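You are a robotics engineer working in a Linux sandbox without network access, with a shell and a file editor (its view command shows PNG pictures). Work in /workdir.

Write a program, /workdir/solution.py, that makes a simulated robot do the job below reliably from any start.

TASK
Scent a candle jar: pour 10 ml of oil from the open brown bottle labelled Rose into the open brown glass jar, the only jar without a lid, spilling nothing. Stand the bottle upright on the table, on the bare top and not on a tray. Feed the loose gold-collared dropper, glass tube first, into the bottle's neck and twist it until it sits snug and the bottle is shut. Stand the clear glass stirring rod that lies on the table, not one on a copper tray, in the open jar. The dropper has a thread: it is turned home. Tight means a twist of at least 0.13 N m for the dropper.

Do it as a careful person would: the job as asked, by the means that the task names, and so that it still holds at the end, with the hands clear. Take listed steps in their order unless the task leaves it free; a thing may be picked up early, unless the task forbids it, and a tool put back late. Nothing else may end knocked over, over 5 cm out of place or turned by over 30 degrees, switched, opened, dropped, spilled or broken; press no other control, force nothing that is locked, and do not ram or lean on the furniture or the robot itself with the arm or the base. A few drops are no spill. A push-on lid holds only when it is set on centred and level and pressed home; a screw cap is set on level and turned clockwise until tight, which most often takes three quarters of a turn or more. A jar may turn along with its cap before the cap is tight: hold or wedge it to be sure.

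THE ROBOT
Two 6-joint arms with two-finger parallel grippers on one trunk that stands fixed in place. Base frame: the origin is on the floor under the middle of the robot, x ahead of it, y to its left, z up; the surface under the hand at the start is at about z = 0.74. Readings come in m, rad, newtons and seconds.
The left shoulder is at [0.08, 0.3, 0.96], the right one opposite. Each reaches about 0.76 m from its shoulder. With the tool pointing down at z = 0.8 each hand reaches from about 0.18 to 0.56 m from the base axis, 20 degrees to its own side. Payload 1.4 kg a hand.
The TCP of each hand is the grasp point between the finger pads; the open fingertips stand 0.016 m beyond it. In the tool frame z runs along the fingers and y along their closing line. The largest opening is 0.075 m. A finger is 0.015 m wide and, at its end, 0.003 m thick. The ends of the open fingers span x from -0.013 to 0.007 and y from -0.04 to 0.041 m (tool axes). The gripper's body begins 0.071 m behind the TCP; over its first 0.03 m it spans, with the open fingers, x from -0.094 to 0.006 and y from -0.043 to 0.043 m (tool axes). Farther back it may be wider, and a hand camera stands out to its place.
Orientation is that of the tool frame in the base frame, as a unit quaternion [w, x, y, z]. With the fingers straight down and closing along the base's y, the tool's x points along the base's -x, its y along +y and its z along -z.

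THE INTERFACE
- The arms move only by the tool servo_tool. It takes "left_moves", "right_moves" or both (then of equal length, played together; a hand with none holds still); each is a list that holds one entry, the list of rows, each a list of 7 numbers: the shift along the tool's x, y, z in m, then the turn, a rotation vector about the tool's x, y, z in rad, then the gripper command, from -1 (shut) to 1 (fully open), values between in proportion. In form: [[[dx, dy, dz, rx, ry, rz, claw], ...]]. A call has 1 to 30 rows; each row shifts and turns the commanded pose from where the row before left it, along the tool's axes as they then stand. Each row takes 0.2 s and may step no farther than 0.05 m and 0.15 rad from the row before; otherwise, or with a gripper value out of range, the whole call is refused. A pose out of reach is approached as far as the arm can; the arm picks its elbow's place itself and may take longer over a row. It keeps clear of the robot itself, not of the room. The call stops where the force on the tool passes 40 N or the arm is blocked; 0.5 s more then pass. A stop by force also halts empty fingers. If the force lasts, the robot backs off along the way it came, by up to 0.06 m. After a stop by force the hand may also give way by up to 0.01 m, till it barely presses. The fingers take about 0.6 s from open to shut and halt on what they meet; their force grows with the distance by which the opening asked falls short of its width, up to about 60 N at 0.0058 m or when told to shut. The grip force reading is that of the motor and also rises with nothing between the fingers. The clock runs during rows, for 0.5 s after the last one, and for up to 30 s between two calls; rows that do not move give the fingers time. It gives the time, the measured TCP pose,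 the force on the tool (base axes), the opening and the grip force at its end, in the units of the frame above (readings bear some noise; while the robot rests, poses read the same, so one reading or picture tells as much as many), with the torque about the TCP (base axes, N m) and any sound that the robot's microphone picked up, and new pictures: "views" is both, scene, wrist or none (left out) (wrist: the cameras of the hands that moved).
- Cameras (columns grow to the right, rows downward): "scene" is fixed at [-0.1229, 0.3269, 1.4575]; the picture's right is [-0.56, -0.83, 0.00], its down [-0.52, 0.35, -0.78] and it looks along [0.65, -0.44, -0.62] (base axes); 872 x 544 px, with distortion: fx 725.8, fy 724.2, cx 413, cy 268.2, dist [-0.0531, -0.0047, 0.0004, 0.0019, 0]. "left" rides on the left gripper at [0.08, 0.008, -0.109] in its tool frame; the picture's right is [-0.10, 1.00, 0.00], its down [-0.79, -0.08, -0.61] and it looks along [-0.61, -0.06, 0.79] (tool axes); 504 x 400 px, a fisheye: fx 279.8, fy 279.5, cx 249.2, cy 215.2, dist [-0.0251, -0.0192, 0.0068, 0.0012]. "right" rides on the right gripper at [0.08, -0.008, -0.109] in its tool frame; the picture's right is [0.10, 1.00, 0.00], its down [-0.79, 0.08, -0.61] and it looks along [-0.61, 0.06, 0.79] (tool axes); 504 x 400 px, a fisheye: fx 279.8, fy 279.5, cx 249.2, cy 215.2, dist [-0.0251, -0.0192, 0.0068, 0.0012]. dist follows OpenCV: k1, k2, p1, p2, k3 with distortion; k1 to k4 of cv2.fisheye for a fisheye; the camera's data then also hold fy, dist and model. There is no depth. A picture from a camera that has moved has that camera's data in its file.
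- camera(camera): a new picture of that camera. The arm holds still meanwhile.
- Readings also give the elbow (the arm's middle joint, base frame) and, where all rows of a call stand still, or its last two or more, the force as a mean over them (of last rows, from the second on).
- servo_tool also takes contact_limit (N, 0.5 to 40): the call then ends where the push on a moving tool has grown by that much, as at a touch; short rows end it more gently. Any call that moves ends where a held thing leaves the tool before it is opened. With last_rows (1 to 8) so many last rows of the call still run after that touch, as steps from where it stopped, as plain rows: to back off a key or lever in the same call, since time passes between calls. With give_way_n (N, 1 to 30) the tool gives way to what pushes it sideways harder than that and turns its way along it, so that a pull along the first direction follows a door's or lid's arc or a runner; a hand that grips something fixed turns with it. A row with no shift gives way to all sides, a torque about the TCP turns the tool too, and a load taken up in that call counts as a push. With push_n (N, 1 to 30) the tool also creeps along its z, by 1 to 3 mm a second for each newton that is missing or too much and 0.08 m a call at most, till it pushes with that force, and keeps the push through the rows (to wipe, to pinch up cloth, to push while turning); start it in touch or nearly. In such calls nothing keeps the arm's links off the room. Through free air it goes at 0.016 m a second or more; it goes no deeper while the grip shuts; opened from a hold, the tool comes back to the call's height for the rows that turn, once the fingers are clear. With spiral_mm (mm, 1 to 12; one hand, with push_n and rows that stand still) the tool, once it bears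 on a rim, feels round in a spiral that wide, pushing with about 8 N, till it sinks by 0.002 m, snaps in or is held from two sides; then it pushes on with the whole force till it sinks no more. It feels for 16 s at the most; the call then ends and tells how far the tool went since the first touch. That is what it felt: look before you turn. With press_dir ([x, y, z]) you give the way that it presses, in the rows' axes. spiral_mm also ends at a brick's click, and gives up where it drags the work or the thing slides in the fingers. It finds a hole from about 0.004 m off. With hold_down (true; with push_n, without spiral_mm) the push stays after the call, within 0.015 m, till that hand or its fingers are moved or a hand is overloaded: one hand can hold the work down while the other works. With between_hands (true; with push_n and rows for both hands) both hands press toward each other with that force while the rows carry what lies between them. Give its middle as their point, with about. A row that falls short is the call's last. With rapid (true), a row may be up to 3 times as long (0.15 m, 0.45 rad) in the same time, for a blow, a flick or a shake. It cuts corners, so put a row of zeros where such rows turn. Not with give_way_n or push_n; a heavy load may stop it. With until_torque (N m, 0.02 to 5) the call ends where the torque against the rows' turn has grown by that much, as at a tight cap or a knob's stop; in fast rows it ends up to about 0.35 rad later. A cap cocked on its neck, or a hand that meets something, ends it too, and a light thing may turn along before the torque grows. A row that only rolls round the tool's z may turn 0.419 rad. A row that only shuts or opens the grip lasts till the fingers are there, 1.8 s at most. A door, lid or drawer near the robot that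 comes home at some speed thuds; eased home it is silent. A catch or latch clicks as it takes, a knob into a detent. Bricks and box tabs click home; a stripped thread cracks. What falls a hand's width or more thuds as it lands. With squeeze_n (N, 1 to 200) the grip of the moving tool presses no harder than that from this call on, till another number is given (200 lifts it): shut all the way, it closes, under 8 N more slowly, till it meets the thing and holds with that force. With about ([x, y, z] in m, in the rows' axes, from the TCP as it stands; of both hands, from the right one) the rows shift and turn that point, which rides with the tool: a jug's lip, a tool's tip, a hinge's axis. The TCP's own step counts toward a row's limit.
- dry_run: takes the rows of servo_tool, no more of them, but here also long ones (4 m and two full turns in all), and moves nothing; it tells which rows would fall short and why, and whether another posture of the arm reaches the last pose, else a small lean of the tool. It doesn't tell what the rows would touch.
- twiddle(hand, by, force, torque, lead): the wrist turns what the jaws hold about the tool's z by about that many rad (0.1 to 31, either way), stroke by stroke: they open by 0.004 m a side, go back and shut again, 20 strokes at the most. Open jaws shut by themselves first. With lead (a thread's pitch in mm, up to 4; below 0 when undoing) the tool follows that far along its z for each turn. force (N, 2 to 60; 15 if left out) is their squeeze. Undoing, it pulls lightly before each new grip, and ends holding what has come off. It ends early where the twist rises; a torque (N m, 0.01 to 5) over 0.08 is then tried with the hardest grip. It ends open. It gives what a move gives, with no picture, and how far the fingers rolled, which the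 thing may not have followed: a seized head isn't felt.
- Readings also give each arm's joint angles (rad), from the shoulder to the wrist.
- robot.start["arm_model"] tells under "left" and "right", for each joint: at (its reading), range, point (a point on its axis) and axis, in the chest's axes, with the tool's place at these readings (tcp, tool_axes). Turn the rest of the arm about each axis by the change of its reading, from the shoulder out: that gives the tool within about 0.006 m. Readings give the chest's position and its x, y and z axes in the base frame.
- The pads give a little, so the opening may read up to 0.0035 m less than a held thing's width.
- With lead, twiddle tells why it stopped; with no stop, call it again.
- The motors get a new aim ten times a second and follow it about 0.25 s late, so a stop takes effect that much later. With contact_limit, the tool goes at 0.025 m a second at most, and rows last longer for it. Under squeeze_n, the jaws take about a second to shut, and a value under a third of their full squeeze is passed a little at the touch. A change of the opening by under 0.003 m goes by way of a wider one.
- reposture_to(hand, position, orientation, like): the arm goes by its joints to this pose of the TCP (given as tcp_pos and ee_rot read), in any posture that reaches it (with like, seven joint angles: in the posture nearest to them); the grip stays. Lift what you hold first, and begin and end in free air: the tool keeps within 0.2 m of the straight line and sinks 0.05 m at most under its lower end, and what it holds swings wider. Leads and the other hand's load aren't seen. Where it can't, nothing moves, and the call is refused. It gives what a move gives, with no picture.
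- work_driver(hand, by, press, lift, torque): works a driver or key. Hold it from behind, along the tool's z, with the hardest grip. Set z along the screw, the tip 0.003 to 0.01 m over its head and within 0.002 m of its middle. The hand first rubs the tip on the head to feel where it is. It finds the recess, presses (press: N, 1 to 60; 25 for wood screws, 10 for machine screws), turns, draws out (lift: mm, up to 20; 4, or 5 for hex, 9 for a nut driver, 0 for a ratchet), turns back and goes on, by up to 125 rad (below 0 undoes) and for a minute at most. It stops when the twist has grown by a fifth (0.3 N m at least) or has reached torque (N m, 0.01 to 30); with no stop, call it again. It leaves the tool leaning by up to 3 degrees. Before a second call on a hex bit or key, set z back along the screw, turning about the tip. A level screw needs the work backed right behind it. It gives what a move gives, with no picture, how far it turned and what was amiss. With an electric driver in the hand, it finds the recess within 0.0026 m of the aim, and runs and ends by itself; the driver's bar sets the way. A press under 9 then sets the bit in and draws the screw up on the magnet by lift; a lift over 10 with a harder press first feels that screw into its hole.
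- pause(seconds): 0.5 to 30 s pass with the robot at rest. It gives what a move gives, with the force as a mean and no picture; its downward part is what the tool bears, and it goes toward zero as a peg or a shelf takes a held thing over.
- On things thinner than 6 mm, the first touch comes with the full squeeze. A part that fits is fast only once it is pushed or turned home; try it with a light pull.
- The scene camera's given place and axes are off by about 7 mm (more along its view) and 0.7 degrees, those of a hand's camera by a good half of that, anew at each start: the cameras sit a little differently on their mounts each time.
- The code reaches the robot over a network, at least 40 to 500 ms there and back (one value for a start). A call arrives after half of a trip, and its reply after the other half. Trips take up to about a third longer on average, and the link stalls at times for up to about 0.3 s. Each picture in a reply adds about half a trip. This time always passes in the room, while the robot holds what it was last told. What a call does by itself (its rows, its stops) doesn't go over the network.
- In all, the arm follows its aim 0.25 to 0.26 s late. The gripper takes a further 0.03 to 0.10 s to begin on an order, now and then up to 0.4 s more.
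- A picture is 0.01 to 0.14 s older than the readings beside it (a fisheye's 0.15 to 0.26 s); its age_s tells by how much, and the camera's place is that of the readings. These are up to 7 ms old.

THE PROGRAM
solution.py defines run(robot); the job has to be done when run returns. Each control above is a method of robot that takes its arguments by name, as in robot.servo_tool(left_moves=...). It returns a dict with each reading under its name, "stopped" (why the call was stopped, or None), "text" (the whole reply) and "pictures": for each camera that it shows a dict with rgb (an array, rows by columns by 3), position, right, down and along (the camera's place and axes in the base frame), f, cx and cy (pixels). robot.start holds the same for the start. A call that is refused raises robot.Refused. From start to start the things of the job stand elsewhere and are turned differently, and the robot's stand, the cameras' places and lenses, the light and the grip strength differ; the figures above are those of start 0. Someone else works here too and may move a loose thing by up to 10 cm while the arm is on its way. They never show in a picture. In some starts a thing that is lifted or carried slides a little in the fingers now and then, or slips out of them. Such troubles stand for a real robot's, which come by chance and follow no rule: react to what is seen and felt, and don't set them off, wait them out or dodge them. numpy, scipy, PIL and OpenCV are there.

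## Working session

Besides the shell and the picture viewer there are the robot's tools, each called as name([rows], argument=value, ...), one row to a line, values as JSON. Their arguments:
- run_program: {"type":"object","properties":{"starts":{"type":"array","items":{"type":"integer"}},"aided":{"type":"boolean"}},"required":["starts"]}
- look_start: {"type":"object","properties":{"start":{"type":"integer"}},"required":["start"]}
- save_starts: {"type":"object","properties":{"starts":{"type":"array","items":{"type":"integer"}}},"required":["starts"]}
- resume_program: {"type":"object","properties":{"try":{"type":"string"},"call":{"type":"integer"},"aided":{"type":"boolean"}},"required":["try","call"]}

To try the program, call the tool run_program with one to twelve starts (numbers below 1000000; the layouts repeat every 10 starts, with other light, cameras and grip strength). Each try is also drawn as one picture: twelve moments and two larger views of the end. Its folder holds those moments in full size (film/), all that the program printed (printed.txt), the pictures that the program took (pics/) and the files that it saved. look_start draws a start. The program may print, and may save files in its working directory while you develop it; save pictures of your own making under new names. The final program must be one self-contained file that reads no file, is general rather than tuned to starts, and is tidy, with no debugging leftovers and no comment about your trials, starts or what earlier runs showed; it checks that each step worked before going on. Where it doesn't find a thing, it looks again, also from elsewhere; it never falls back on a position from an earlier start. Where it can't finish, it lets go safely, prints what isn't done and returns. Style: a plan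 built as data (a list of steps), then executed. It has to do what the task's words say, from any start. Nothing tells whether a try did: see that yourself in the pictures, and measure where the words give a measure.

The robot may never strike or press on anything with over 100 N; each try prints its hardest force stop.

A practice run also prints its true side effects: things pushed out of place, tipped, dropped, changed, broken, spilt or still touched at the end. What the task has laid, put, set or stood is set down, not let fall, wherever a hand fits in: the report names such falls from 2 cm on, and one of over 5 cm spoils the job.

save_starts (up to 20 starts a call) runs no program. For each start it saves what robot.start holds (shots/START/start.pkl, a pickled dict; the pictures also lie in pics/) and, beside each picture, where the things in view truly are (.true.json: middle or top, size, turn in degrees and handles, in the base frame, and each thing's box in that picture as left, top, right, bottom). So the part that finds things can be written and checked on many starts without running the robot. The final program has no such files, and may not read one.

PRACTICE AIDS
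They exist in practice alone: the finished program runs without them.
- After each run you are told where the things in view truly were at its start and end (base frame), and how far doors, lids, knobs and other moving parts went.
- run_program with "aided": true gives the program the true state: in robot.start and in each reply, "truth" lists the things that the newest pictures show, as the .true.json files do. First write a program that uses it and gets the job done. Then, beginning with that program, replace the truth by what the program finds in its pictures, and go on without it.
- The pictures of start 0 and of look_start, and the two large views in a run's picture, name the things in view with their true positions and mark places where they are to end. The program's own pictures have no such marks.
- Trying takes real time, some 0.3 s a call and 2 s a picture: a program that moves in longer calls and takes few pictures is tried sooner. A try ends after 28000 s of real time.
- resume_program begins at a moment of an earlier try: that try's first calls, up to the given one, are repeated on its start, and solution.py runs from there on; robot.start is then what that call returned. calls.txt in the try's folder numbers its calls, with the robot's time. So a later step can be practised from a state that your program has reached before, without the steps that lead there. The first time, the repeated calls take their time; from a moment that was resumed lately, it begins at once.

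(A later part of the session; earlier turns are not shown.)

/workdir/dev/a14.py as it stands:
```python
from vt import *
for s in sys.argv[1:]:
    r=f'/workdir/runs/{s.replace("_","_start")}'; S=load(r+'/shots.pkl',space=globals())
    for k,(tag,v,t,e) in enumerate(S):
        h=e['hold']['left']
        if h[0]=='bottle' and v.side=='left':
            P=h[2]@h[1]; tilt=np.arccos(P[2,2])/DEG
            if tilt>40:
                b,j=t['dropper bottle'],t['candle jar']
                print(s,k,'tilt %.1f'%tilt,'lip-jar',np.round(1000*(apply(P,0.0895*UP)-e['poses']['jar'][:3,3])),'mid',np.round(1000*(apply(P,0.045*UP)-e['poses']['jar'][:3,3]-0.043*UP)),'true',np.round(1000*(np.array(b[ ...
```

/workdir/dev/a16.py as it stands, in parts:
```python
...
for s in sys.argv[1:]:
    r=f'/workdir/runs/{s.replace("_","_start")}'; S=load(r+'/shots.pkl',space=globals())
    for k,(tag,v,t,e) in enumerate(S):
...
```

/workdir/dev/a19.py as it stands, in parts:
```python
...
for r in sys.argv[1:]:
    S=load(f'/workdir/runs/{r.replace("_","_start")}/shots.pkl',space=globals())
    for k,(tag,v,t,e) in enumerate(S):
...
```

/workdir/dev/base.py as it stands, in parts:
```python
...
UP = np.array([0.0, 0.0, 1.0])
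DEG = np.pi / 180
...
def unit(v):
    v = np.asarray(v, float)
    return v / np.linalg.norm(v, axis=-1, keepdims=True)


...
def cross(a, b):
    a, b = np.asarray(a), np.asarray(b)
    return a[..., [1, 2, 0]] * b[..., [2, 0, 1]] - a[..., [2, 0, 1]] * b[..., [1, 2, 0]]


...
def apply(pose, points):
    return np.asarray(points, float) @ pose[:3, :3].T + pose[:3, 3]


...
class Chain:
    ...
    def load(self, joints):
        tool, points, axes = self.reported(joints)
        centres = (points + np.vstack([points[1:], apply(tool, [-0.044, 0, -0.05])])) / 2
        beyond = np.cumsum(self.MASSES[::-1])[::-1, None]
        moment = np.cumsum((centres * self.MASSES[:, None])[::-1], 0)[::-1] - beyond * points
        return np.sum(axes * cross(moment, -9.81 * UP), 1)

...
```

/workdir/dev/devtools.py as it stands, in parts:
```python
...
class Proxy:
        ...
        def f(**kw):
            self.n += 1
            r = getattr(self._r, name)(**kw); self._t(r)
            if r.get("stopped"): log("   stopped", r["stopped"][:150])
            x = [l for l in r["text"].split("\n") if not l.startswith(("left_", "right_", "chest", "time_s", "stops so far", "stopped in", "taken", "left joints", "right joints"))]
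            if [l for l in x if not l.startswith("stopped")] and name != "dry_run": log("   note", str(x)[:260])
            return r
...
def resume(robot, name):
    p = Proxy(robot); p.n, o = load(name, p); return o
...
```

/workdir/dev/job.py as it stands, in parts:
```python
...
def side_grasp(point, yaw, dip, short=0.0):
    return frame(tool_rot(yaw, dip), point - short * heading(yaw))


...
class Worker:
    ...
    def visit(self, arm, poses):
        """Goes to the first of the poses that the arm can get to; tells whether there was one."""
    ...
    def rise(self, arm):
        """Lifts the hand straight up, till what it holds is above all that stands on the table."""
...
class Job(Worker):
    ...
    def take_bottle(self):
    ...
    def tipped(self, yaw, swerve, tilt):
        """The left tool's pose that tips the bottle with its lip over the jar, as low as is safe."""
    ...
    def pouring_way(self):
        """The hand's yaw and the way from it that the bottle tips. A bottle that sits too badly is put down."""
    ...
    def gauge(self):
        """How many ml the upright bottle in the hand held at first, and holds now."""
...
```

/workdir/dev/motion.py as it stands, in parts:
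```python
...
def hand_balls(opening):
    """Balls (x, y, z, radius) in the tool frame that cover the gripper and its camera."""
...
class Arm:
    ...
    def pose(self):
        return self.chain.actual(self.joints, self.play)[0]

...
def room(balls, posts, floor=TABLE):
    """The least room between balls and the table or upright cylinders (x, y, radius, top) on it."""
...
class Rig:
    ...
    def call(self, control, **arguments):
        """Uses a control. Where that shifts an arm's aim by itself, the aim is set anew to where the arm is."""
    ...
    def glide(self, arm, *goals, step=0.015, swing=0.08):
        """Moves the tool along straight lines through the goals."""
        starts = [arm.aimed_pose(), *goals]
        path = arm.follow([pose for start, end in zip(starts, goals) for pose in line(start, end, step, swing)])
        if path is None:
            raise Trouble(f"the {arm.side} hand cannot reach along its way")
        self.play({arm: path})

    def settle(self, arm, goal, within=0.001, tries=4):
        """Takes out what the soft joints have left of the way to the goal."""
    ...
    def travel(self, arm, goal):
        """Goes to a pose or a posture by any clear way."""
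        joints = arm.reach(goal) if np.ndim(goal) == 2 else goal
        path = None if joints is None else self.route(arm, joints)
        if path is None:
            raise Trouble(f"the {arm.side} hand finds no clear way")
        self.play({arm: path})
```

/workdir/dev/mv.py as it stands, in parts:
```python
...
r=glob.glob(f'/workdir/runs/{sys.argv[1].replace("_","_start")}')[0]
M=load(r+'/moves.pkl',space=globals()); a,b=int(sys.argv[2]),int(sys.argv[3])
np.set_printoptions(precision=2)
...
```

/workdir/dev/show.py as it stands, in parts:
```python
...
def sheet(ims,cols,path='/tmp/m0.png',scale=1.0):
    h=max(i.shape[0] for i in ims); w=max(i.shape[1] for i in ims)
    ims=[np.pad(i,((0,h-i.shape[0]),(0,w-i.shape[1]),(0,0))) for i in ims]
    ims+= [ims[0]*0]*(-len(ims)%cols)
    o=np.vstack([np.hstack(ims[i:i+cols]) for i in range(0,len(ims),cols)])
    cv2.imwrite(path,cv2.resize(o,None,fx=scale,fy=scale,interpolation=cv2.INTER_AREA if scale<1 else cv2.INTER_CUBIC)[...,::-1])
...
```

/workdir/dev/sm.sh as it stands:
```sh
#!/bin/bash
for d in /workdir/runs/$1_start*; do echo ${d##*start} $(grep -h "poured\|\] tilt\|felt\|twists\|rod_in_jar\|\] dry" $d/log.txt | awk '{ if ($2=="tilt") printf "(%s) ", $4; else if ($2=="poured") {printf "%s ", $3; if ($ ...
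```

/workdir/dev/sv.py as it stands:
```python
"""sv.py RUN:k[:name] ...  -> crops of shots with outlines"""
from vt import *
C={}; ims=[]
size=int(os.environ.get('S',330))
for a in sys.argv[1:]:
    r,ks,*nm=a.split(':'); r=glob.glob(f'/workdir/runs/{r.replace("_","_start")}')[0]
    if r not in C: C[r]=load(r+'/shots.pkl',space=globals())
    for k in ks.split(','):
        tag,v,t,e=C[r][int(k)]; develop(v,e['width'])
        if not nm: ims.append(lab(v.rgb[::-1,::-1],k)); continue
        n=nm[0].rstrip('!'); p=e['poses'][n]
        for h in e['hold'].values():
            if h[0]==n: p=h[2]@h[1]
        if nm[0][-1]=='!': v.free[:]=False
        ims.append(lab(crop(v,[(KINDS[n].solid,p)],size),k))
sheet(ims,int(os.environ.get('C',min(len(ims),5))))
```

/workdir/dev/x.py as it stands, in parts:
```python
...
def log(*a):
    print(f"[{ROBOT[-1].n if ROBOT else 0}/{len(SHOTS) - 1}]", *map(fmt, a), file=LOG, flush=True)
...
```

```bash
cd /workdir/dev; export OMP_NUM_THREADS=1; python3 a14.py 024_11 024_19 024_10 024_13; ls ../runs/024_start11/film; python3 sv.py 024_11:5,6,7,8,10,12,13,15 ; C=4 python3 sv.py 024_11:5,6,7,8,10,12,13,15
```

```text
024_11 6 tilt 78.4 lip-jar [ -2.   7. 130.] mid [-2. 50. 78.] true [-1. 51. 77.] 78
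024_11 8 tilt 80.3 lip-jar [ -1.   7. 130.] mid [-1. 51. 79.] true [ 1. 52. 78.] 77
024_11 10 tilt 82.2 lip-jar [ -1.   7. 129.] mid [-1. 51. 80.] true [ 1. 51. 79.] 81
024_11 12 tilt 83.0 lip-jar [  1.   6. 127.] mid [ 1. 50. 79.] true [ 2. 51. 77.] 81
024_19 6 tilt 79.6 lip-jar [  0.   7. 126.] mid [ 9. 50. 75.] true [10. 53. 75.] 77
024_19 8 tilt 82.9 lip-jar [  0.   7. 124.] mid [10. 50. 76.] true [10. 49. 76.] 81
024_19 10 tilt 84.2 lip-jar [  1.   6. 125.] mid [10. 50. 78.] true [11. 49. 77.] 83
024_19 12 tilt 84.2 lip-jar [  0.   8. 123.] mid [ 9. 51. 75.] true [10. 50. 74.] 83
024_10 13 tilt 77.7 lip-jar [  0.   8. 128.] mid [ 9. 51. 76.] true [10. 50. 75.] 78
024_10 15 tilt 79.3 lip-jar [ -1.   7. 127.] mid [ 8. 50. 75.] true [10. 49. 75.] 79
024_10 17 tilt 80.1 lip-jar [  1.   6. 126.] mid [10. 48. 75.] true [11. 47. 75.] 79
024_13 6 tilt 78.2 lip-jar [  3.   9. 137.] mid [20. 49. 85.] true [22. 48. 84.] 78
024_13 8 tilt 79.7 lip-jar [  3.   7. 136.] mid [21. 48. 85.] true [23. 47. 84.] 80
024_13 10 tilt 80.1 lip-jar [  2.   8. 135.] mid [19. 48. 84.] true [23. 49. 83.] 78
00_0s.png
01_30s.png
02_60s.png
03_98s.png
04_139s.png
05_177s.png
06_260s.png
07_331s.png
08_463s.png
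09_645s.png
10_717s.png
11_802s.png
```

View /tmp/m0.png

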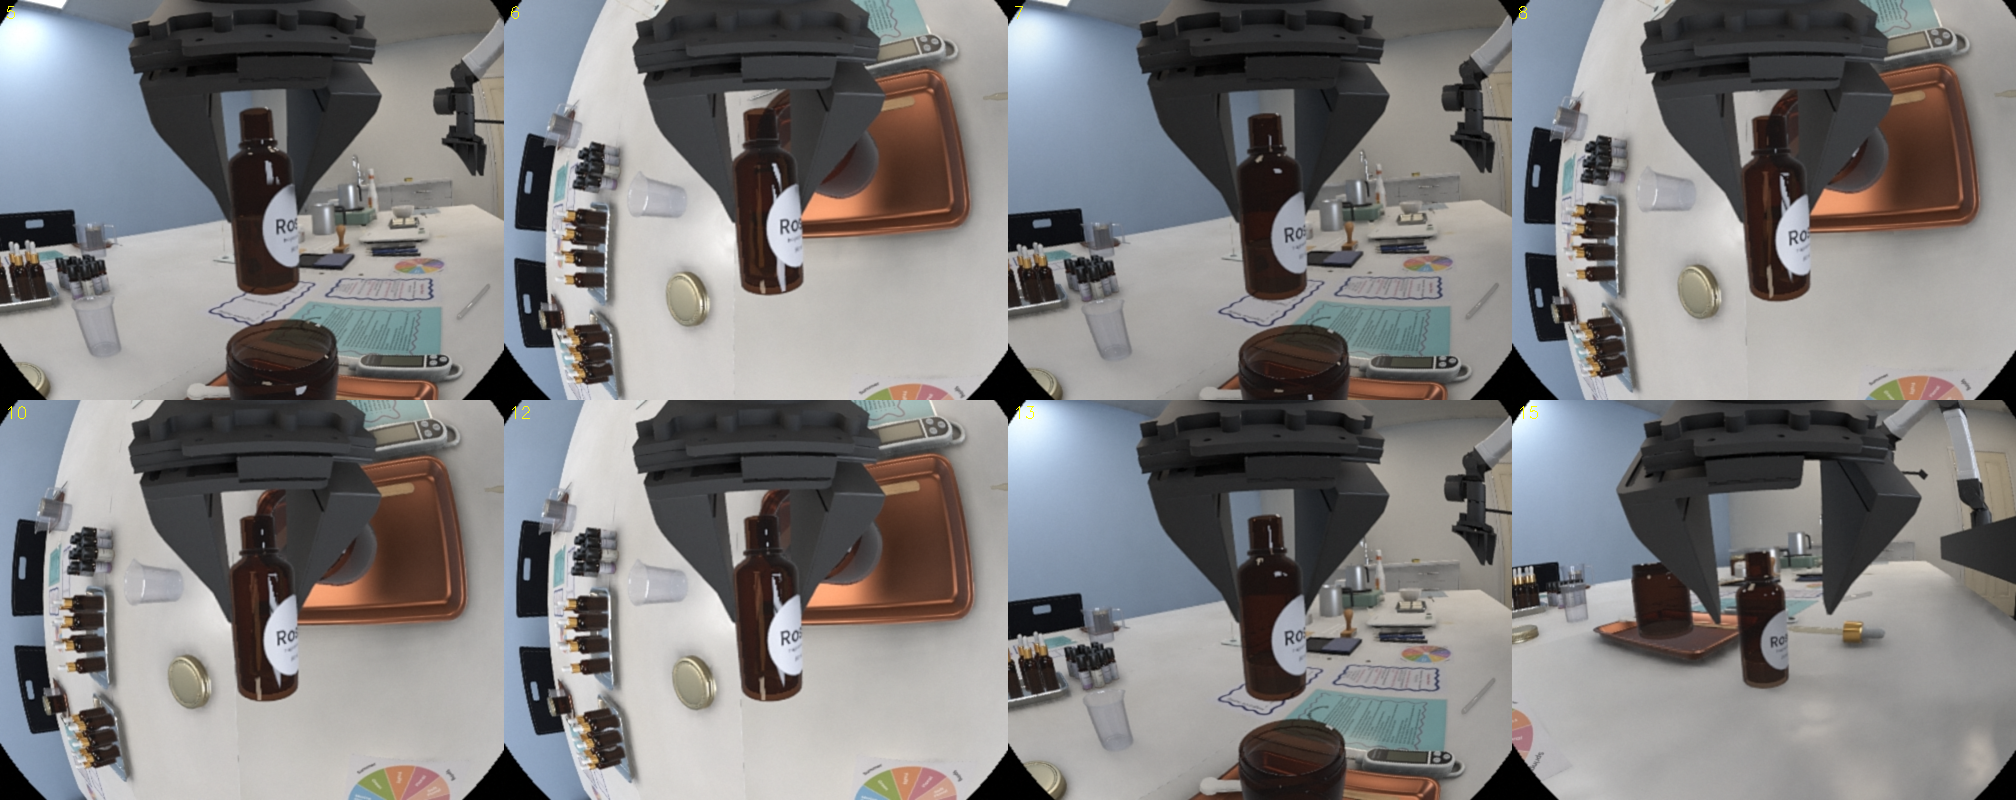

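View /workdir/runs/024_start11/film.png

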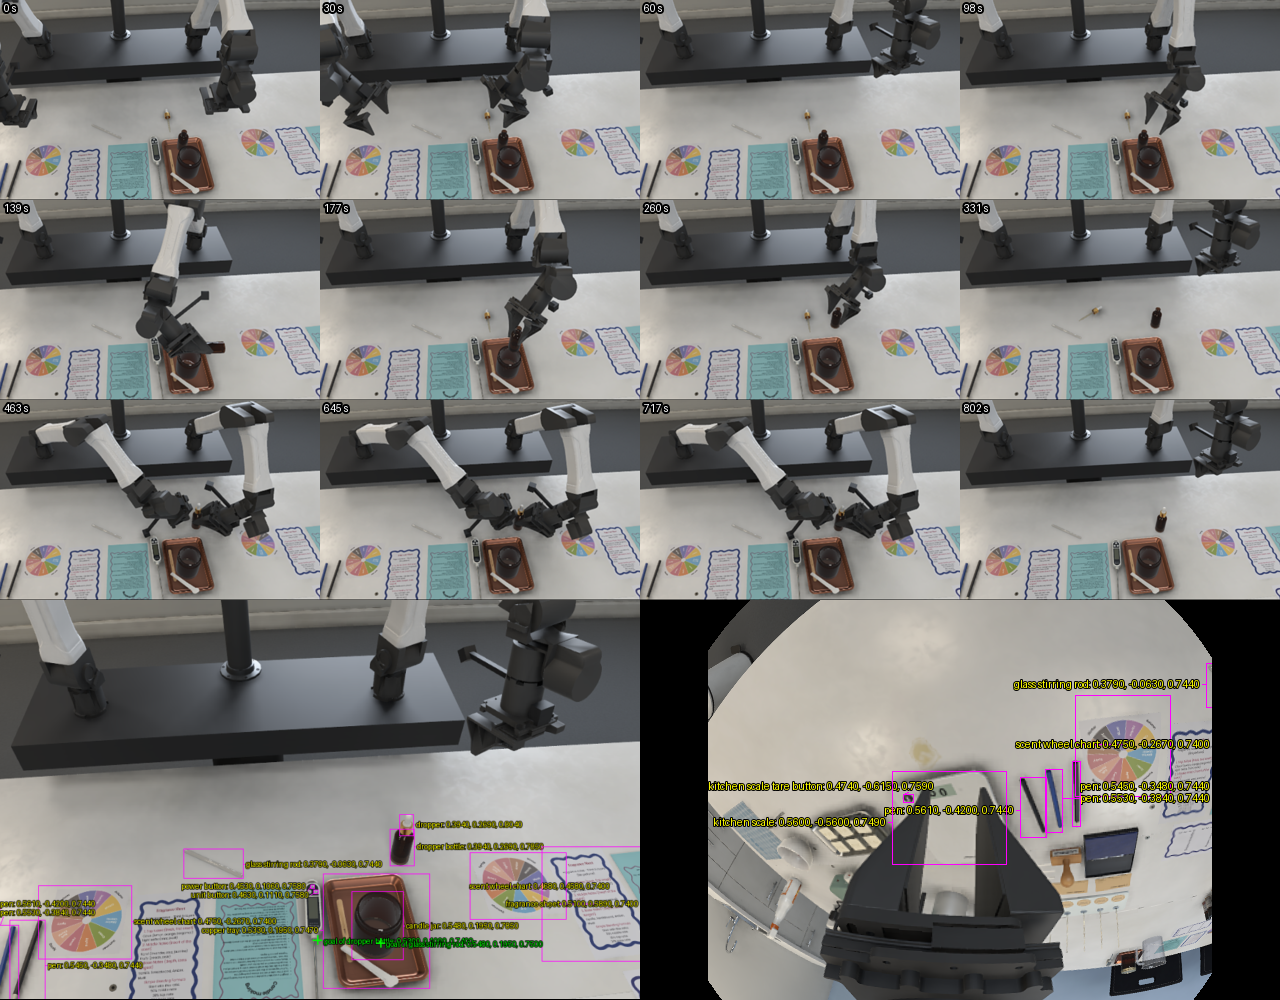

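```bash
cd /workdir/dev; ls ../runs | tr '\n' ' '; for r in 016 017 018 019 020 021 022 023; do echo "== $r"; ./sm.sh $r 2>/dev/null | cut -c1-200; done; cat ../runs/024_start19/printed.txt; head -5 ../runs/024_start19/calls.txt; grep -rl -i "spil" ../runs/*/*.txt | head
```

```text
002_start0 003_start3 003_start4 003_start8 004_start3 005_start3 006_start0 006_start1 006_start14 006_start2 006_start3 006_start5 006_start6 006_start8 007_start0 008_start0 009_start0 010_start0 011_start3 012_start3 013_start3 014_start3 015_start3 016_start3 017_start3 018_start0 018_start2 018_start5 019_start0 019_start2 020_start2 021_start0 021_start3 022_start0 022_start1 022_start2 022_start3 022_start4 022_start5 022_start6 022_start7 022_start8 022_start9 023_start1 023_start2 023_start4 023_start6 024_start10 024_start11 024_start12 024_start13 024_start14 024_start15 024_start16 024_start17 024_start18 024_start19 == 016
3
== 017
3
== 018
0 (91.42) (93.33)
2 (91.4) (93.27)
5 (91.7) (93.34)
== 019
0 (91.97) (93.33) tw 3 -94
2 (91.97) (93.3)
== 020
2
== 021
0 0 of 19.87 (92.05) 7.672 (93.55) 9.733
3 0 of 19.98 (93.9) 9.848 (97.28) 13.74 (98) 13.74 (99.16) 14.89
== 022
0 0 of 20.1 (91.39) 7.1 (93.06) 9.161 (94) 10.31 tw 0.565] 403.2 rod_in_jar 0.04534
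1 0 of 20.1 (91.6) 8.016 (93.1) 9.275 (93.77) 10.76 tw 0.405] 403.2
2 0 of 19.64 (91.86) 4.351 (95) 9.962 tw 0.405] 403.2
3 0 of 20.33 (91.65) 6.985 (93.59) 9.733 tw 0.445] 374.4 rod_in_jar 0.04902
4 0 of 20.1 (91.5) 7.443 (93.25) 9.046 (94.03) 10.42 tw ] 417.6 rod_in_jar 0.04035
5 0 of 20.1 (91.68) 8.13 (92.9) 9.39 (93.43) 10.42 tw 0.315] 374.4 rod_in_jar 0.04295
6 0 of 20.1 (91.7) 7.901 (93.09) 9.733 tw 0.405] 374.4
7 0 of 20.21 (91.44) 7.672 (92.53) 9.275 (92.82) 9.619 tw ] 374.4 rod_in_jar 0.04058
8 0 of 19.87 (92.1) 8.588 (93.01) 9.161 (93.78) 9.962 tw ] 374.4 rod_in_jar 0.04319
9 0 of 20.1 (91.49) 7.672 (92.96) 9.504 (93.2) 9.962 tw 0.405] 374.4 rod_in_jar 0.04026
== 023
1 0 of 21 d17/0.49 (91.55) 7.06 d17/0.49 (93.18) 9.932 felt 0.08793 tw ] 417.6 rod_in_jar 0.04689
2 0 of 21 d16/0.49 (91.74) 7.778 d15/0.34 7.778 d13/0.57 (93.06) 8.256 d11/0.43 (93.78) 9.094 d11/0.58 (94.46) 9.932 felt 0.08747 tw ] 374.4 rod_in_jar 0.04709
4 0 of 21.24 d15/0.54 (91.38) 7.299 d14/0.57 (93.14) 9.453 d14/0.49 (93.37) 10.17 felt 0.08676 tw ] 417.6 rod_in_jar 0.03944
6 0 of 21.24 d15/0.57 (91.09) 7.179 d15/0.57 (92.75) 9.333 d16/0.52 (93.2) 10.05 felt 0.08701 tw 0.385] 374.4 rod_in_jar 0.03928
The job is done.
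1 0.1 s camera
2 0.3 s camera
3 0.4 s camera
4 2.5 s servo_tool
5 3.7 s pause
```

```bash
cd /workdir; printf 'def run(robot):\n    robot.pause(seconds=1)\n' > solution.py; sed -n 69,84p runs/024_start11/calls.txt | tr '\n' ';'
```

```text
69 117.0 s camera;70 121.5 s servo_tool;71 122.6 s pause;72 122.7 s camera;73 126.8 s servo_tool;74 128.0 s servo_tool;75 129.2 s servo_tool;76 130.4 s servo_tool;77 138.9 s pause;78 144.0 s servo_tool;79 145.2 s servo_tool;80 146.4 s servo_tool;81 147.6 s servo_tool;82 148.8 s servo_tool;83 149.9 s pause;84 150.0 s camera;
```

resume_program(try="024_start11", call=110)

```text
start 11: the program ran to its end; ended at 213 s after 1 calls; force stops 0; side effects: drop rose is still touched; picture: runs/025_start11/film.png
truly, at the start (base frame, m): dropper bottle middle [0.466, 0.192, 0.787], turned -90.0 degrees; candle jar middle [0.548, 0.195, 0.785], turned -50.0 degrees; white table top [0.53, 0.1, 0.74], turned -90.0 degrees; glass stirring rod middle [0.379, -0.063, 0.744], turned -123.0 degrees; scent wheel chart middle [0.475, -0.267, 0.74], its own corners [[0.413, -0.203, 0.74], [0.411, -0.329, 0.741], [0.537, -0.331, 0.74], [0.539, -0.205, 0.74]], 100% lying open; pen middle [0.545, -0.348, 0.744], turned -4.0 degrees; dropper middle [0.354, 0.16, 0.751], turned -90.0 degrees; pen middle [0.553, -0.384, 0.744], turned 1.0 degrees; copper tray middle [0.533, 0.195, 0.747], turned -89.0 degrees; scent wheel chart middle [0.468, 0.458, 0.74], its own corners [[0.531, 0.521, 0.74], [0.405, 0.521, 0.74], [0.405, 0.395, 0.74], [0.531, 0.395, 0.74]], 100% lying open; unit button middle [0.447, 0.106, 0.758], slid to -0.0 (shut 0.0, open 0.001); pen middle [0.561, -0.42, 0.744], turned 6.0 degrees; power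 button middle [0.437, 0.101, 0.758], slid to -0.0 (shut 0.0, open 0.001); wooden wick holder middle [0.529, 0.151, 0.743], turned 1.0 degrees; hold button middle [0.447, 0.096, 0.758], slid to -0.0 (shut 0.0, open 0.001); probe thermometer middle [0.532, 0.104, 0.749], turned 2.0 degrees
truly, at the end (base frame, m): dropper bottle middle [0.549, 0.205, 0.918], turned -88.0 degrees; candle jar middle [0.548, 0.195, 0.785], turned -50.0 degrees; white table top [0.53, 0.1, 0.74], turned -90.0 degrees; glass stirring rod middle [0.379, -0.063, 0.744], turned -123.0 degrees; copper tray middle [0.533, 0.195, 0.747], turned -89.0 degrees; round-headed scent strip middle [0.594, 0.178, 0.751], turned 43.0 degrees; round-headed scent strip middle [0.595, 0.179, 0.75], turned 46.0 degrees; round-headed scent strip middle [0.596, 0.175, 0.75], turned 41.0 degrees; wooden wick holder middle [0.529, 0.151, 0.743], turned 1.0 degrees; probe thermometer middle [0.532, 0.104, 0.749], turned 2.0 degrees; unit button middle [0.447, 0.106, 0.758], slid to -0.0 (shut 0.0, open 0.001); hold button middle [0.447, 0.096, 0.758], slid to -0.0 (shut 0.0, open 0.001); power button middle [0.437, 0.101, 0.758], slid to -0.0 (shut 0.0, open 0.001); instruction card middle [0.54, 0.01, 0.74], turned -91.0 degrees; plastic beaker middle [0.78, 0.22, 0.773], turned -90.0 degrees; dropper middle [0.354, 0.16, 0.751], turned -90.0 degrees
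truly, parts that move: unit button slides from 0 (shut) to 1 (open) mm: -0 at the start, -0 to -0 on the way, -0 at the end; power button slides from 0 (shut) to 1 (open) mm: -0 at the start, -0 to -0 on the way, -0 at the end; hold button slides from 0 (shut) to 1 (open) mm: -0 at the start, -0 to -0 on the way, -0 at the end; kitchen scale tare button slides from 0 (shut) to 2 (open) mm: -0 at the start, -0 to -0 on the way, -0 at the end
```

resume_program(try="024_start11", call=123)

```text
start 11: the program ran to its end; ended at 244 s after 1 calls; force stops 0; side effects: drop rose is still touched; something was spilt; picture: runs/026_start11/film.png
truly, at the start (base frame, m): dropper bottle middle [0.466, 0.192, 0.787], turned -90.0 degrees; candle jar middle [0.548, 0.195, 0.785], turned -50.0 degrees; white table top [0.53, 0.1, 0.74], turned -90.0 degrees; glass stirring rod middle [0.379, -0.063, 0.744], turned -123.0 degrees; scent wheel chart middle [0.475, -0.267, 0.74], its own corners [[0.413, -0.203, 0.74], [0.411, -0.329, 0.741], [0.537, -0.331, 0.74], [0.539, -0.205, 0.74]], 100% lying open; pen middle [0.545, -0.348, 0.744], turned -4.0 degrees; dropper middle [0.354, 0.16, 0.751], turned -90.0 degrees; pen middle [0.553, -0.384, 0.744], turned 1.0 degrees; copper tray middle [0.533, 0.195, 0.747], turned -89.0 degrees; scent wheel chart middle [0.468, 0.458, 0.74], its own corners [[0.531, 0.521, 0.74], [0.405, 0.521, 0.74], [0.405, 0.395, 0.74], [0.531, 0.395, 0.74]], 100% lying open; unit button middle [0.447, 0.106, 0.758], slid to -0.0 (shut 0.0, open 0.001); pen middle [0.561, -0.42, 0.744], turned 6.0 degrees; power button middle [0.437, 0.101, 0.758], slid to -0.0 (shut 0.0, open 0.001); wooden wick holder middle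 [0.529, 0.151, 0.743], turned 1.0 degrees; hold button middle [0.447, 0.096, 0.758], slid to -0.0 (shut 0.0, open 0.001); probe thermometer middle [0.532, 0.104, 0.749], turned 2.0 degrees
truly, at the end (base frame, m): dropper bottle middle [0.548, 0.206, 0.914], turned -88.0 degrees; candle jar middle [0.548, 0.195, 0.785], turned -50.0 degrees; white table top [0.53, 0.1, 0.74], turned -90.0 degrees; glass stirring rod middle [0.379, -0.063, 0.744], turned -123.0 degrees; copper tray middle [0.533, 0.195, 0.747], turned -89.0 degrees; round-headed scent strip middle [0.594, 0.178, 0.751], turned 43.0 degrees; round-headed scent strip middle [0.595, 0.179, 0.75], turned 46.0 degrees; round-headed scent strip middle [0.596, 0.175, 0.75], turned 41.0 degrees; wooden wick holder middle [0.529, 0.151, 0.743], turned 1.0 degrees; probe thermometer middle [0.532, 0.104, 0.749], turned 2.0 degrees; unit button middle [0.447, 0.106, 0.758], slid to -0.0 (shut 0.0, open 0.001); hold button middle [0.447, 0.096, 0.758], slid to -0.0 (shut 0.0, open 0.001); power button middle [0.437, 0.101, 0.758], slid to -0.0 (shut 0.0, open 0.001); instruction card middle [0.54, 0.01, 0.74], turned -91.0 degrees; dropper middle [0.354, 0.16, 0.751], turned -90.0 degrees; plastic beaker middle [0.78, 0.22, 0.773], turned -90.0 degrees
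truly, parts that move: unit button slides from 0 (shut) to 1 (open) mm: -0 at the start, -0 to -0 on the way, -0 at the end; power button slides from 0 (shut) to 1 (open) mm: -0 at the start, -0 to -0 on the way, -0 at the end; hold button slides from 0 (shut) to 1 (open) mm: -0 at the start, -0 to -0 on the way, -0 at the end
```

```bash
cd /workdir/dev; export OMP_NUM_THREADS=1; cat vt.py; cat > a20.py <<'E'
from vt import *
for s in sys.argv[1:]:
    r=f'/workdir/runs/{s.replace("_","_start")}'; S=load(r+'/shots.pkl',space=globals()); M=load(r+'/moves.pkl',space=globals())
    L=[l.split() for l in open(r+'/log.txt') if '] tilt' in l]
    for l in L:
        n,k=map(int,l[0][1:-1].split('/')); e=S[k][3]; h=e['hold']['left'][1]
        m=[m for m in M if m['left'][8]==n][0]['left']; T=m[9]; P=T@h
        lip=apply(P,0.0895*UP); b=hand_balls(m[4]); B=np.c_[apply(T,b[:,:3]),b[:,3]]
        way=unit(P[:3,2]*[1,1,0]); side=cross(UP,way)
        rel=B[:,:3]-lip; low=rel[:,2]-B[:,3]<-0.007
        d=np.hypot(rel[:,0],rel[:,1])-B[:,3]; d[~low]=9; i=d.argmin()
        print(s,n,'tilt %.1f'%(np.arccos(P[2,2])/DEG),'lip-jar',np.round(1000*(lip-e['poses']['jar'][:3,3])),'room %.1f'%(1000*room(B,[(*lip[:2],0,lip[2]-0.007)])),'ball',i,np.round(1000*np.array([rel[i]@way,rel[i]@side,rel[i,2],B[i,3]])),'lip in tool',np.round(1000*apply(h,0.0895*UP)),'down in tool',np.round(-T[2,:3],2))
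E
python3 a20.py 024_11 024_19 024_10 024_13 023_2 022_2 022_0 021_3
```

```text
from offline import *
from vision import *
import time
def crop(v,items,size=330,zoom=None,flip=True):
    px=np.vstack([v.project(s.rings(p)).reshape(-1,2) for s,p in items]); c=(px.min(0)+px.max(0))/2; z=zoom or size/(np.ptp(px,axis=0).max()+16)
    s=-z if (v.side and flip) else z; M=np.array([[s,0,size/2-s*c[0]],[0,s,size/2-s*c[1]]])
    im=cv2.warpAffine((255*(v.rgb/255)**0.7).astype(np.uint8),M,(size,size),flags=cv2.INTER_CUBIC)
    for so,p in items:
        for q in so.outline(v,p)[1]@M[:,:2].T+M[:,2]: cv2.circle(im,tuple(np.round(q).astype(int).tolist()),0,(0,255,0),1 if size<400 else 2)
    return im
def unroll(v,pose,h0,h1,r,ppm=8,gamma=0.7,solid=None):
    a=pose[:3,2]; s=unit(cross(pose[:3,3]-v.pose[:3,3],a)); H=np.arange(h1,h0,-0.001/ppm); X=np.arange(-r,r,0.001/ppm)
    P=pose[:3,3]+H[:,None,None]*a+X[None,:,None]*s
    im=cv2.remap((255*(v.rgb/255)**gamma).astype(np.uint8),v.project(P).astype(np.float32),None,cv2.INTER_CUBIC)
    for h in range(int(np.ceil(h0*200))*5,int(h1*1000),5):
        y=int((h1*1000-h)*ppm); cv2.line(im,(0,y),(8,y),(255,255,0))
        if h%10==0: cv2.putText(im,str(h),(10,y+4),0,0.4,(255,255,0))
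    for x in range(-40,41,5): cv2.line(im,(int((r*1000+x)*ppm),0),(int((r*1000+x)*ppm),8),(255,255,0))
    if solid is not None:
        pts,px,_=solid.outline(v,pose); n=cross(a,s); rays=v.rays(px); Q=v.pose[:3,3]+rays*(((pose[:3,3]-v.pose[:3,3])@n)/(rays@n))[:,None]-pose[:3,3]
        for q in Q: cv2.circle(im,(int((q@s+r)*1000*ppm),int((h1-q@a)*1000*ppm)),1,(0,255,0),-1)
    return im
def axis_pose(p,a):
    a=unit(a); x=unit(cross(a,[0.1,0.2,1.0] if abs(a[2])<0.7 else [0,1.0,0])); return frame(np.column_stack([x,cross(a,x),a]),p)
024_11 77 tilt 91.6 lip-jar [ -0.   2. 122.] room 12.5 ball 18 [  0. -24.  -9.  12.] lip in tool [-35.  -0. -25.] down in tool [-0.49 -0.64  0.59]
024_11 92 tilt 94.7 lip-jar [  0.   2. 128.] room 11.1 ball 18 [  3. -23. -10.  12.] lip in tool [-31.  -0. -24.] down in tool [-0.55 -0.64  0.54]
024_11 105 tilt 93.3 lip-jar [ -2.   2. 131.] room 10.2 ball 18 [  4. -22. -12.  12.] lip in tool [-30.  -0. -25.] down in tool [-0.56 -0.63  0.53]
024_11 118 tilt 96.4 lip-jar [  0.   2. 130.] room 10.4 ball 18 [  4. -22. -12.  12.] lip in tool [-30.  -0. -25.] down in tool [-0.59 -0.63  0.5 ]
024_19 80 tilt 93.9 lip-jar [ -1.  -0. 120.] room 7.1 ball 16 [ -3. -15. -13.   8.] lip in tool [-20.  -1. -14.] down in tool [-0.54 -0.64  0.54]
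024_19 95 tilt 96.1 lip-jar [  0.   3. 130.] room 6.0 ball 16 [  1. -14. -14.   8.] lip in tool [-15.  -0. -11.] down in tool [-0.6  -0.64  0.48]
024_19 108 tilt 96.5 lip-jar [ -1.   3. 125.] room 6.1 ball 16 [  1. -14. -15.   8.] lip in tool [-15.  -0. -12.] down in tool [-0.61 -0.64  0.47]
024_19 121 tilt 96.7 lip-jar [ -2.   3. 124.] room 6.1 ball 16 [  1. -14. -14.   8.] lip in tool [-15.  -0. -11.] down in tool [-0.61 -0.63  0.47]
024_10 101 tilt 91.1 lip-jar [ -1.   3. 117.] room 13.8 ball 18 [ -3. -25.  -2.  12.] lip in tool [-39.  -2. -25.] down in tool [-0.52 -0.5   0.69]
024_10 114 tilt 91.0 lip-jar [ -1.   3. 115.] room 14.1 ball 18 [ -4. -25.  -2.  12.] lip in tool [-40.  -2. -25.] down in tool [-0.51 -0.5   0.69]
024_10 129 tilt 93.8 lip-jar [  0.   2. 116.] room 14.6 ball 18 [ -4. -26.  -1.  12.] lip in tool [-40.  -2. -25.] down in tool [-0.54 -0.5   0.67]
024_13 78 tilt 91.6 lip-jar [  1.   2. 125.] room 13.5 ball 18 [ -4. -25. -10.  12.] lip in tool [-40.  -1. -24.] down in tool [-0.4  -0.76  0.51]
024_13 91 tilt 92.7 lip-jar [  1.   2. 128.] room 12.9 ball 18 [ -4. -25. -11.  12.] lip in tool [-40.  -0. -25.] down in tool [-0.41 -0.77  0.49]
024_13 103 tilt 94.7 lip-jar [  1.   1. 128.] room 11.7 ball 18 [ -4. -23. -11.  12.] lip in tool [-39.  -1. -25.] down in tool [-0.45 -0.76  0.47]
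023_2 80 tilt 91.1 lip-jar [ -1.   3. 120.] room 14.8 ball 18 [ -3. -27.  -6.  12.] lip in tool [-40.  -0. -24.] down in tool [-0.47 -0.64  0.61]
023_2 112 tilt 94.8 lip-jar [ -0.   2. 126.] room 12.9 ball 18 [ -2. -25.  -8.  12.] lip in tool [-37.  -0. -25.] down in tool [-0.53 -0.64  0.55]
023_2 126 tilt 94.0 lip-jar [  0.   2. 132.] room 10.6 ball 18 [  0. -23. -10.  12.] lip in tool [-34.  -0. -27.] down in tool [-0.57 -0.64  0.51]
023_2 141 tilt 93.8 lip-jar [ -1.   3. 134.] room 10.0 ball 18 [  0. -22. -11.  12.] lip in tool [-33.  -0. -28.] down in tool [-0.59 -0.64  0.5 ]
022_2 80 tilt 91.9 lip-jar [ -2.   2. 141.] room 1.0 ball 18 [  7. -11. -21.  12.] lip in tool [-21.  -1. -30.] down in tool [-0.47 -0.77  0.44]
022_2 94 tilt 95.4 lip-jar [  0.   3. 148.] room -0.3 ball 18 [  5. -10. -23.  12.] lip in tool [-21.  -1. -31.] down in tool [-0.53 -0.76  0.37]
022_0 79 tilt 91.3 lip-jar [  1.   2. 133.] room 8.9 ball 18 [ -3. -21. -14.  12.] lip in tool [-36.  -0. -28.] down in tool [-0.39 -0.77  0.51]
022_0 92 tilt 92.9 lip-jar [  1.   3. 132.] room 8.8 ball 18 [ -3. -21. -14.  12.] lip in tool [-36.  -0. -28.] down in tool [-0.41 -0.76  0.49]
022_0 107 tilt 94.1 lip-jar [  1.   3. 132.] room 9.3 ball 18 [ -4. -21. -14.  12.] lip in tool [-36.   0. -28.] down in tool [-0.43 -0.76  0.49]
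021_3 81 tilt 94.4 lip-jar [  1.   3. 134.] room 7.6 ball 18 [ -4. -19. -15.  12.] lip in tool [-35.  -0. -29.] down in tool [-0.42 -0.77  0.48]
021_3 93 tilt 97.9 lip-jar [  1.   2. 137.] room 7.8 ball 18 [ -5. -19. -15.  12.] lip in tool [-35.  -0. -29.] down in tool [-0.47 -0.76  0.45]
021_3 103 tilt 98.5 lip-jar [  1.   3. 137.] room 8.0 ball 18 [ -5. -20. -14.  12.] lip in tool [-35.  -1. -29.] down in tool [-0.48 -0.76  0.44]
021_3 115 tilt 100.2 lip-jar [  2.   1. 138.] room 8.6 ball 18 [ -6. -20. -14.  12.] lip in tool [-36.  -0. -29.] down in tool [-0.49 -0.76  0.43]
```

```bash
cd /workdir/dev; ls; cat build.py; cat e6.py | head -40; grep -n "CHECKPOINT take_bottle\|choose tip" ../runs/024_start1[0268]/log.txt
```

```text
a1.py
a10.py
a11.py
a12.py
a13.py
a14.py
a15.py
a16.py
a17.py
a18.py
a19.py
a2.py
a20.py
a3.py
a4.py
a5.py
a6.py
a7.py
a8.py
a9.py
ba0.py
base.py
base0.py
build.py
calib.py
devtools.py
e1.py
e2.py
e3.py
e4.py
e5.py
e6.py
e7.py
e8.py
e9.py
ed.py
fake.py
job.py
job_v1.py
job_v2.py
job_v3.py
k1.py
lv.py
lv2.py
motion.py
motion0.py
mv.py
offline.py
resurvey.py
show.py
sm.sh
survey.py
sv.py
vision.py
vt.py
x.py
import sys
args=[a for a in sys.argv[1:] if a!='--final']; final='--final' in sys.argv
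out=[]
for f in args:
    out.append(''.join(l for l in open(f'/workdir/dev/{f}.py') if '# DEV' not in l and not (final and '# LOG' in l)).strip('\n'))
open('/workdir/solution.py','w').write('\n\n\n'.join(out)+'\n')
import re
def main(robot):
    rig = Rig(robot); L, R = rig.arms.values()
    def rows(a, poses):
        out, p = [], a.reading
        for q in poses:
            s = inverse(p) @ q; out.append([float(v) for v in (*s[:3, 3], *turn_vec(s[:3, :3]), -0.1)]); p = q
        return [out]
    c = np.array([0.33, 0.03, TABLE])
    def P(yaw, dip, h, back): return frame(tool_rot(yaw * DEG, dip * DEG), c + h * UP - back * heading(yaw * DEG))
    first = True; data = []
    for hd, hh, hb in [(35, 0.03, 0.0), (35, 0.03, 0.006), (30, 0.035, 0.0), (30, 0.035, 0.006), (26, 0.045, 0.0), (26, 0.045, 0.006), (22, 0.052, 0.006)]:
        for td, tb in [(12, 0.003), (18, 0.003), (25, 0.003)]:
            res = []
            for sgn in (-1, 1):
                ly = -90 - 25 * (sgn < 0) + 40 * (sgn > 0); ry = ly + 180 if sgn < 0 else 90
                if sgn < 0:
                    lp = [P(ly, hd, hh + 0.08, 0.1), P(ly, hd, hh, 0.1)] + [P(ly, hd, hh, hb)] * 20
                    rp = [P(ry, td, 0.14, 0.1), P(ry, td, 0.083, 0.1)] + [P(ry - 4 * k, td, 0.083, tb) for k in range(20)]
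                else:
                    lp = [P(-90, hd, hh + 0.08, 0.1), P(-90, hd, hh, 0.1)] + [P(-90 - min(2 * k, 30), hd, hh, hb) for k in range(20)]
                    rp = [P(90, td, 0.14, 0.1), P(90, td, 0.083, 0.1)] + [P(90 + 2 * k, td, 0.083, tb) for k in range(20)]
                t = robot.dry_run(left_moves=rows(L, lp), right_moves=rows(R, rp))["text"]
                if first: print(t[:500], file=LOG); first = False
                m = sorted((int(a), b) for a, b in re.findall(r"row (\d+): ([^;]*)", t))
                if not m: res.append("all"); continue
                k = m[0][0] - 1
                ql, qr = L.chain.solve(lp[k], L.chain.rest), R.chain.solve(rp[k], R.chain.rest)
                g = None
                if ql is not None and qr is not None:
                    a, b = L.balls(ql, 0.033), R.balls(qr, 0.033); D = np.linalg.norm(a[:, None, :3] - b[:, :3], axis=-1) - a[:, 3:] - b[:, 3]
                    g = (round(1000 * D.min()), *map(int, np.unravel_index(D.argmin(), D.shape)))
                res.append((4 * (k - 2), m[0][1][-14:], g))
            print((hd, hh, hb), (td, tb), res, file=LOG)
../runs/024_start10/log.txt:41:[88/11] CHECKPOINT take_bottle
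../runs/024_start10/log.txt:42:[88/11] choose tip the bottle over the jar 0.7971 (-1.262 -0.5236)
../runs/024_start12/log.txt:27:[64/4] CHECKPOINT take_bottle
../runs/024_start12/log.txt:28:[64/4] choose tip the bottle over the jar 0.9629 (-0.8664 -0.6981)
../runs/024_start16/log.txt:27:[67/4] CHECKPOINT take_bottle
../runs/024_start16/log.txt:28:[67/4] choose tip the bottle over the jar 0.8144 (-1.081 -0.6981)
../runs/024_start18/log.txt:23:[67/4] CHECKPOINT take_bottle
../runs/024_start18/log.txt:24:[67/4] choose tip the bottle over the jar 0.8595 (-1.183 -0.6981)
```

```bash
cd /workdir/dev; cat > e10.py <<'E'
def main(robot):
    J = resume(robot, "/workdir/runs/024_start16/take_bottle.ck"); rig, arm = J.rig, J.left
    way = J.pouring_way(); J.rise(arm); rig.travel(arm, J.tipped(*way, 0))
    def swing(a, b, n): rig.glide(arm, *[J.tipped(*way, t) for t in np.linspace(a, b, n)], step=0.02, swing=0.12)
    rig.settle(arm, J.tipped(*way, 0), 0.002); log("gauge", J.gauge())
    first = True
    for t in np.array([89, 90.5, 92, 93.5, 95, 96.5]) * DEG:
        swing(0, t - 12 * DEG, 16)
        if first:
            p = J.poses["jar"][:3, 3] + 0.10 * UP
            log("visit", J.visit(J.right, [side_grasp(p, y * DEG, d * DEG, s) for s, y, d in product((0.16, 0.21, 0.26), (90, 75, 60, 45), (45, 35))])); first = False
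        swing(t - 12 * DEG, t - 0.5 * DEG, 14)
        for i in range(2):
            r = rig.robot.camera(camera="right"); r = rig.robot.camera(camera="left")
        rig.settle(arm, J.tipped(*way, t), 0.0005, 3)
        rig.call("pause", seconds=8)
        log("tilt", t / DEG, np.arccos((arm.pose() @ arm.hold)[2, 2]) / DEG)
        swing(t, 0, 20)
        rig.settle(arm, J.tipped(*way, 0), 0.002); log("gauge", J.gauge())
E
python3 build.py base survey motion vision job devtools x e10
```

```text
(no output)
```

resume_program(try="024_start16", call=67, aided=true)

```text
start 16: the program ran to its end; ended at 320 s after 95 calls; force stops 0; side effects: drop rose tipped; drop rose is still touched; something was spilt; picture: runs/027_start16/film.png
truly, at the start (base frame, m): dropper bottle middle [0.465, 0.13, 0.787], turned -90.0 degrees; candle jar middle [0.548, 0.095, 0.785], turned -50.0 degrees; white table top [0.53, 0.0, 0.74], turned -90.0 degrees; glass stirring rod middle [0.271, -0.198, 0.744], turned 156.0 degrees; scent wheel chart middle [0.468, 0.358, 0.74], its own corners [[0.531, 0.421, 0.74], [0.405, 0.421, 0.74], [0.405, 0.295, 0.74], [0.531, 0.295, 0.74]], 100% lying open; scent wheel chart middle [0.475, -0.367, 0.74], its own corners [[0.413, -0.303, 0.74], [0.411, -0.429, 0.741], [0.537, -0.431, 0.74], [0.539, -0.305, 0.74]], 100% lying open; fragrance sheet middle [0.539, -0.231, 0.74], its own corners [[0.645, -0.287, 0.74], [0.644, -0.173, 0.74], [0.432, -0.175, 0.74], [0.433, -0.289, 0.74]], 100% lying open; pen middle [0.545, -0.448, 0.744], turned -4.0 degrees; fragrance sheet middle [0.51, 0.489, 0.74], its own corners [[0.617, 0.434, 0.74], [0.615, 0.548, 0.74], [0.403, 0.545, 0.74], [0.405, 0.431, 0.741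]], 100% lying open; pen middle [0.553, -0.484, 0.744], turned 1.0 degrees; dropper middle [0.354, 0.06, 0.751], turned -90.0 degrees; copper tray middle [0.533, 0.095, 0.747], turned -89.0 degrees; instruction card middle [0.54, -0.09, 0.74], turned -91.0 degrees; pen middle [0.561, -0.52, 0.744], turned 6.0 degrees; wooden wick holder middle [0.529, 0.051, 0.743], turned 1.0 degrees; hold button middle [0.447, -0.004, 0.758], slid to -0.0 (shut 0.0, open 0.001)
truly, at the end (base frame, m): dropper bottle middle [0.559, 0.14, 0.869], turned 23.0 degrees; candle jar middle [0.548, 0.095, 0.785], turned -50.0 degrees; white table top [0.53, 0.0, 0.74], turned -90.0 degrees; instruction card middle [0.54, -0.09, 0.74], turned -91.0 degrees; copper tray middle [0.533, 0.095, 0.747], turned -89.0 degrees; round-headed scent strip middle [0.594, 0.078, 0.751], turned 43.0 degrees; probe thermometer middle [0.532, 0.004, 0.749], turned 2.0 degrees; round-headed scent strip middle [0.595, 0.079, 0.75], turned 46.0 degrees; round-headed scent strip middle [0.595, 0.075, 0.75], turned 41.0 degrees; hold button middle [0.447, -0.004, 0.758], slid to -0.0 (shut 0.0, open 0.001); unit button middle [0.447, 0.006, 0.758], slid to -0.0 (shut 0.0, open 0.001); power button middle [0.437, 0.001, 0.758], slid to -0.0 (shut 0.0, open 0.001); wooden wick holder middle [0.529, 0.051, 0.743], turned 1.0 degrees; fragrance sheet middle [0.539, -0.231, 0.74], its own corners [[0.645, -0.287, 0.74], [0.644, -0.173, 0.74], [0.432, -0.175, 0.74], [0.433, -0.289, 0.74]], 100% lying open; testing sheet middle [0.72, -0.146, 0.74], its own corners [[0.654, -0.249, 0.741], [0.777, -0.254, 0.74], [0.785, -0.043, 0.74], [0.662, -0.039, 0.74]], 100% lying open; plastic beaker middle [0.78, 0.12, 0.773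], turned -90.0 degrees
truly, parts that move: hold button slides from 0 (shut) to 1 (open) mm: -0 at the start, -0 to -0 on the way, -0 at the end; ink pad's lid turns from 0 (shut) to 180 (open) degrees: 180 at the start, 180 to 180 on the way, 180 at the end; unit button slides from 0 (shut) to 1 (open) mm: -0 at the start, -0 to -0 on the way, -0 at the end; power button slides from 0 (shut) to 1 (open) mm: -0 at the start, -0 to -0 on the way, -0 at the end; kitchen scale tare button slides from 0 (shut) to 2 (open) mm: -0 at the start, -0 to -0 on the way, -0 at the end
EXC Trouble('a move was stopped: it fell short')
```

```bash
cd /workdir/runs/027_start16; cut -c1-300 log.txt | grep -v "regard\|confirm" | head -50; ls pics | grep png | tr '\n' ' '; cd /workdir/dev; python3 - <<'E'
from vt import *
import glob
F=sorted(glob.glob('/workdir/runs/027_start16/pics/*right.png'))
sheet([lab(cv2.imread(f)[::-1,::-1,::-1].copy(),f[-14:]) for f in F[-8:]],4)
E
```

```text
[67/-1] choose tip the bottle over the jar 0.8144 (-1.081 -0.6981)
[72/0] level 37.2 0.04995
[72/0] gauge [21.4 21.4]
[74/0] visit True
[83/0] tilt 89 89.27
[89/1] level 29.2 0.05256
[89/1] gauge [21.4 16.6]
[99/1] tilt 90.5 90.72
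[106/2] level 22 0.0296
[106/2] gauge [21.4 12.3]
[116/2] tilt 92 92.09
[122/3] level 20.6 0.03877
[122/3] gauge [21.4 11.4]
[132/3] tilt 93.5 93.58
[138/4] level 19 0.03536
[138/4] gauge [21.4 10.5]
[148/4] tilt 95 95.51
[154/5] level 17 0.04692
[154/5] gauge [21.4  9.3]
[161/5]    note ['left hand out of reach, approached as far as the arm can: row 2 (row 2: the arm would meet the other arm; short by 0.003 m and 0.035 rad)']
Traceback (most recent call last):
  File "solution.py", line 1791, in run
    try: main(robot)
         ~~~~^^^^^^^
  File "solution.py", line 1812, in main
    rig.settle(arm, J.tipped(*way, t), 0.0005, 3)
    ~~~~~~~~~~^^^^^^^^^^^^^^^^^^^^^^^^^^^^^^^^^^^
  File "solution.py", line 588, in settle
    self.play({arm: [np.clip(np.clip(aim, wanted - 0.04, wanted + 0.04), arm.chain.low, arm.chain.high)]})
    ~~~~~~~~~^^^^^^^^^^^^^^^^^^^^^^^^^^^^^^^^^^^^^^^^^^^^^^^^^^^^^^^^^^^^^^^^^^^^^^^^^^^^^^^^^^^^^^^^^^^^^
  File "solution.py", line 570, in play
    self.call("servo_tool", **rows, **options)
    ~~~~~~~~~^^^^^^^^^^^^^^^^^^^^^^^^^^^^^^^^^
  File "solution.py", line 542, in call
    raise Trouble(f"a move was stopped: {stopped}")
<run_path>.Trouble: a move was stopped: it fell short
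086_left.png 092_left.png 098_right.png 099_left.png 100_right.png 101_left.png 113_left.png 117_right.png 118_left.png 119_right.png 120_left.png 133_left.png 136_right.png 137_left.png 138_right.png 140_left.png 151_left.png 155_right.png 156_left.png 157_right.png 158_left.png 169_left.png 173_right.png 174_left.png 175_right.png 176_left.png 187_left.png 191_right.png 192_left.png 193_right.png 194_left.png 
```

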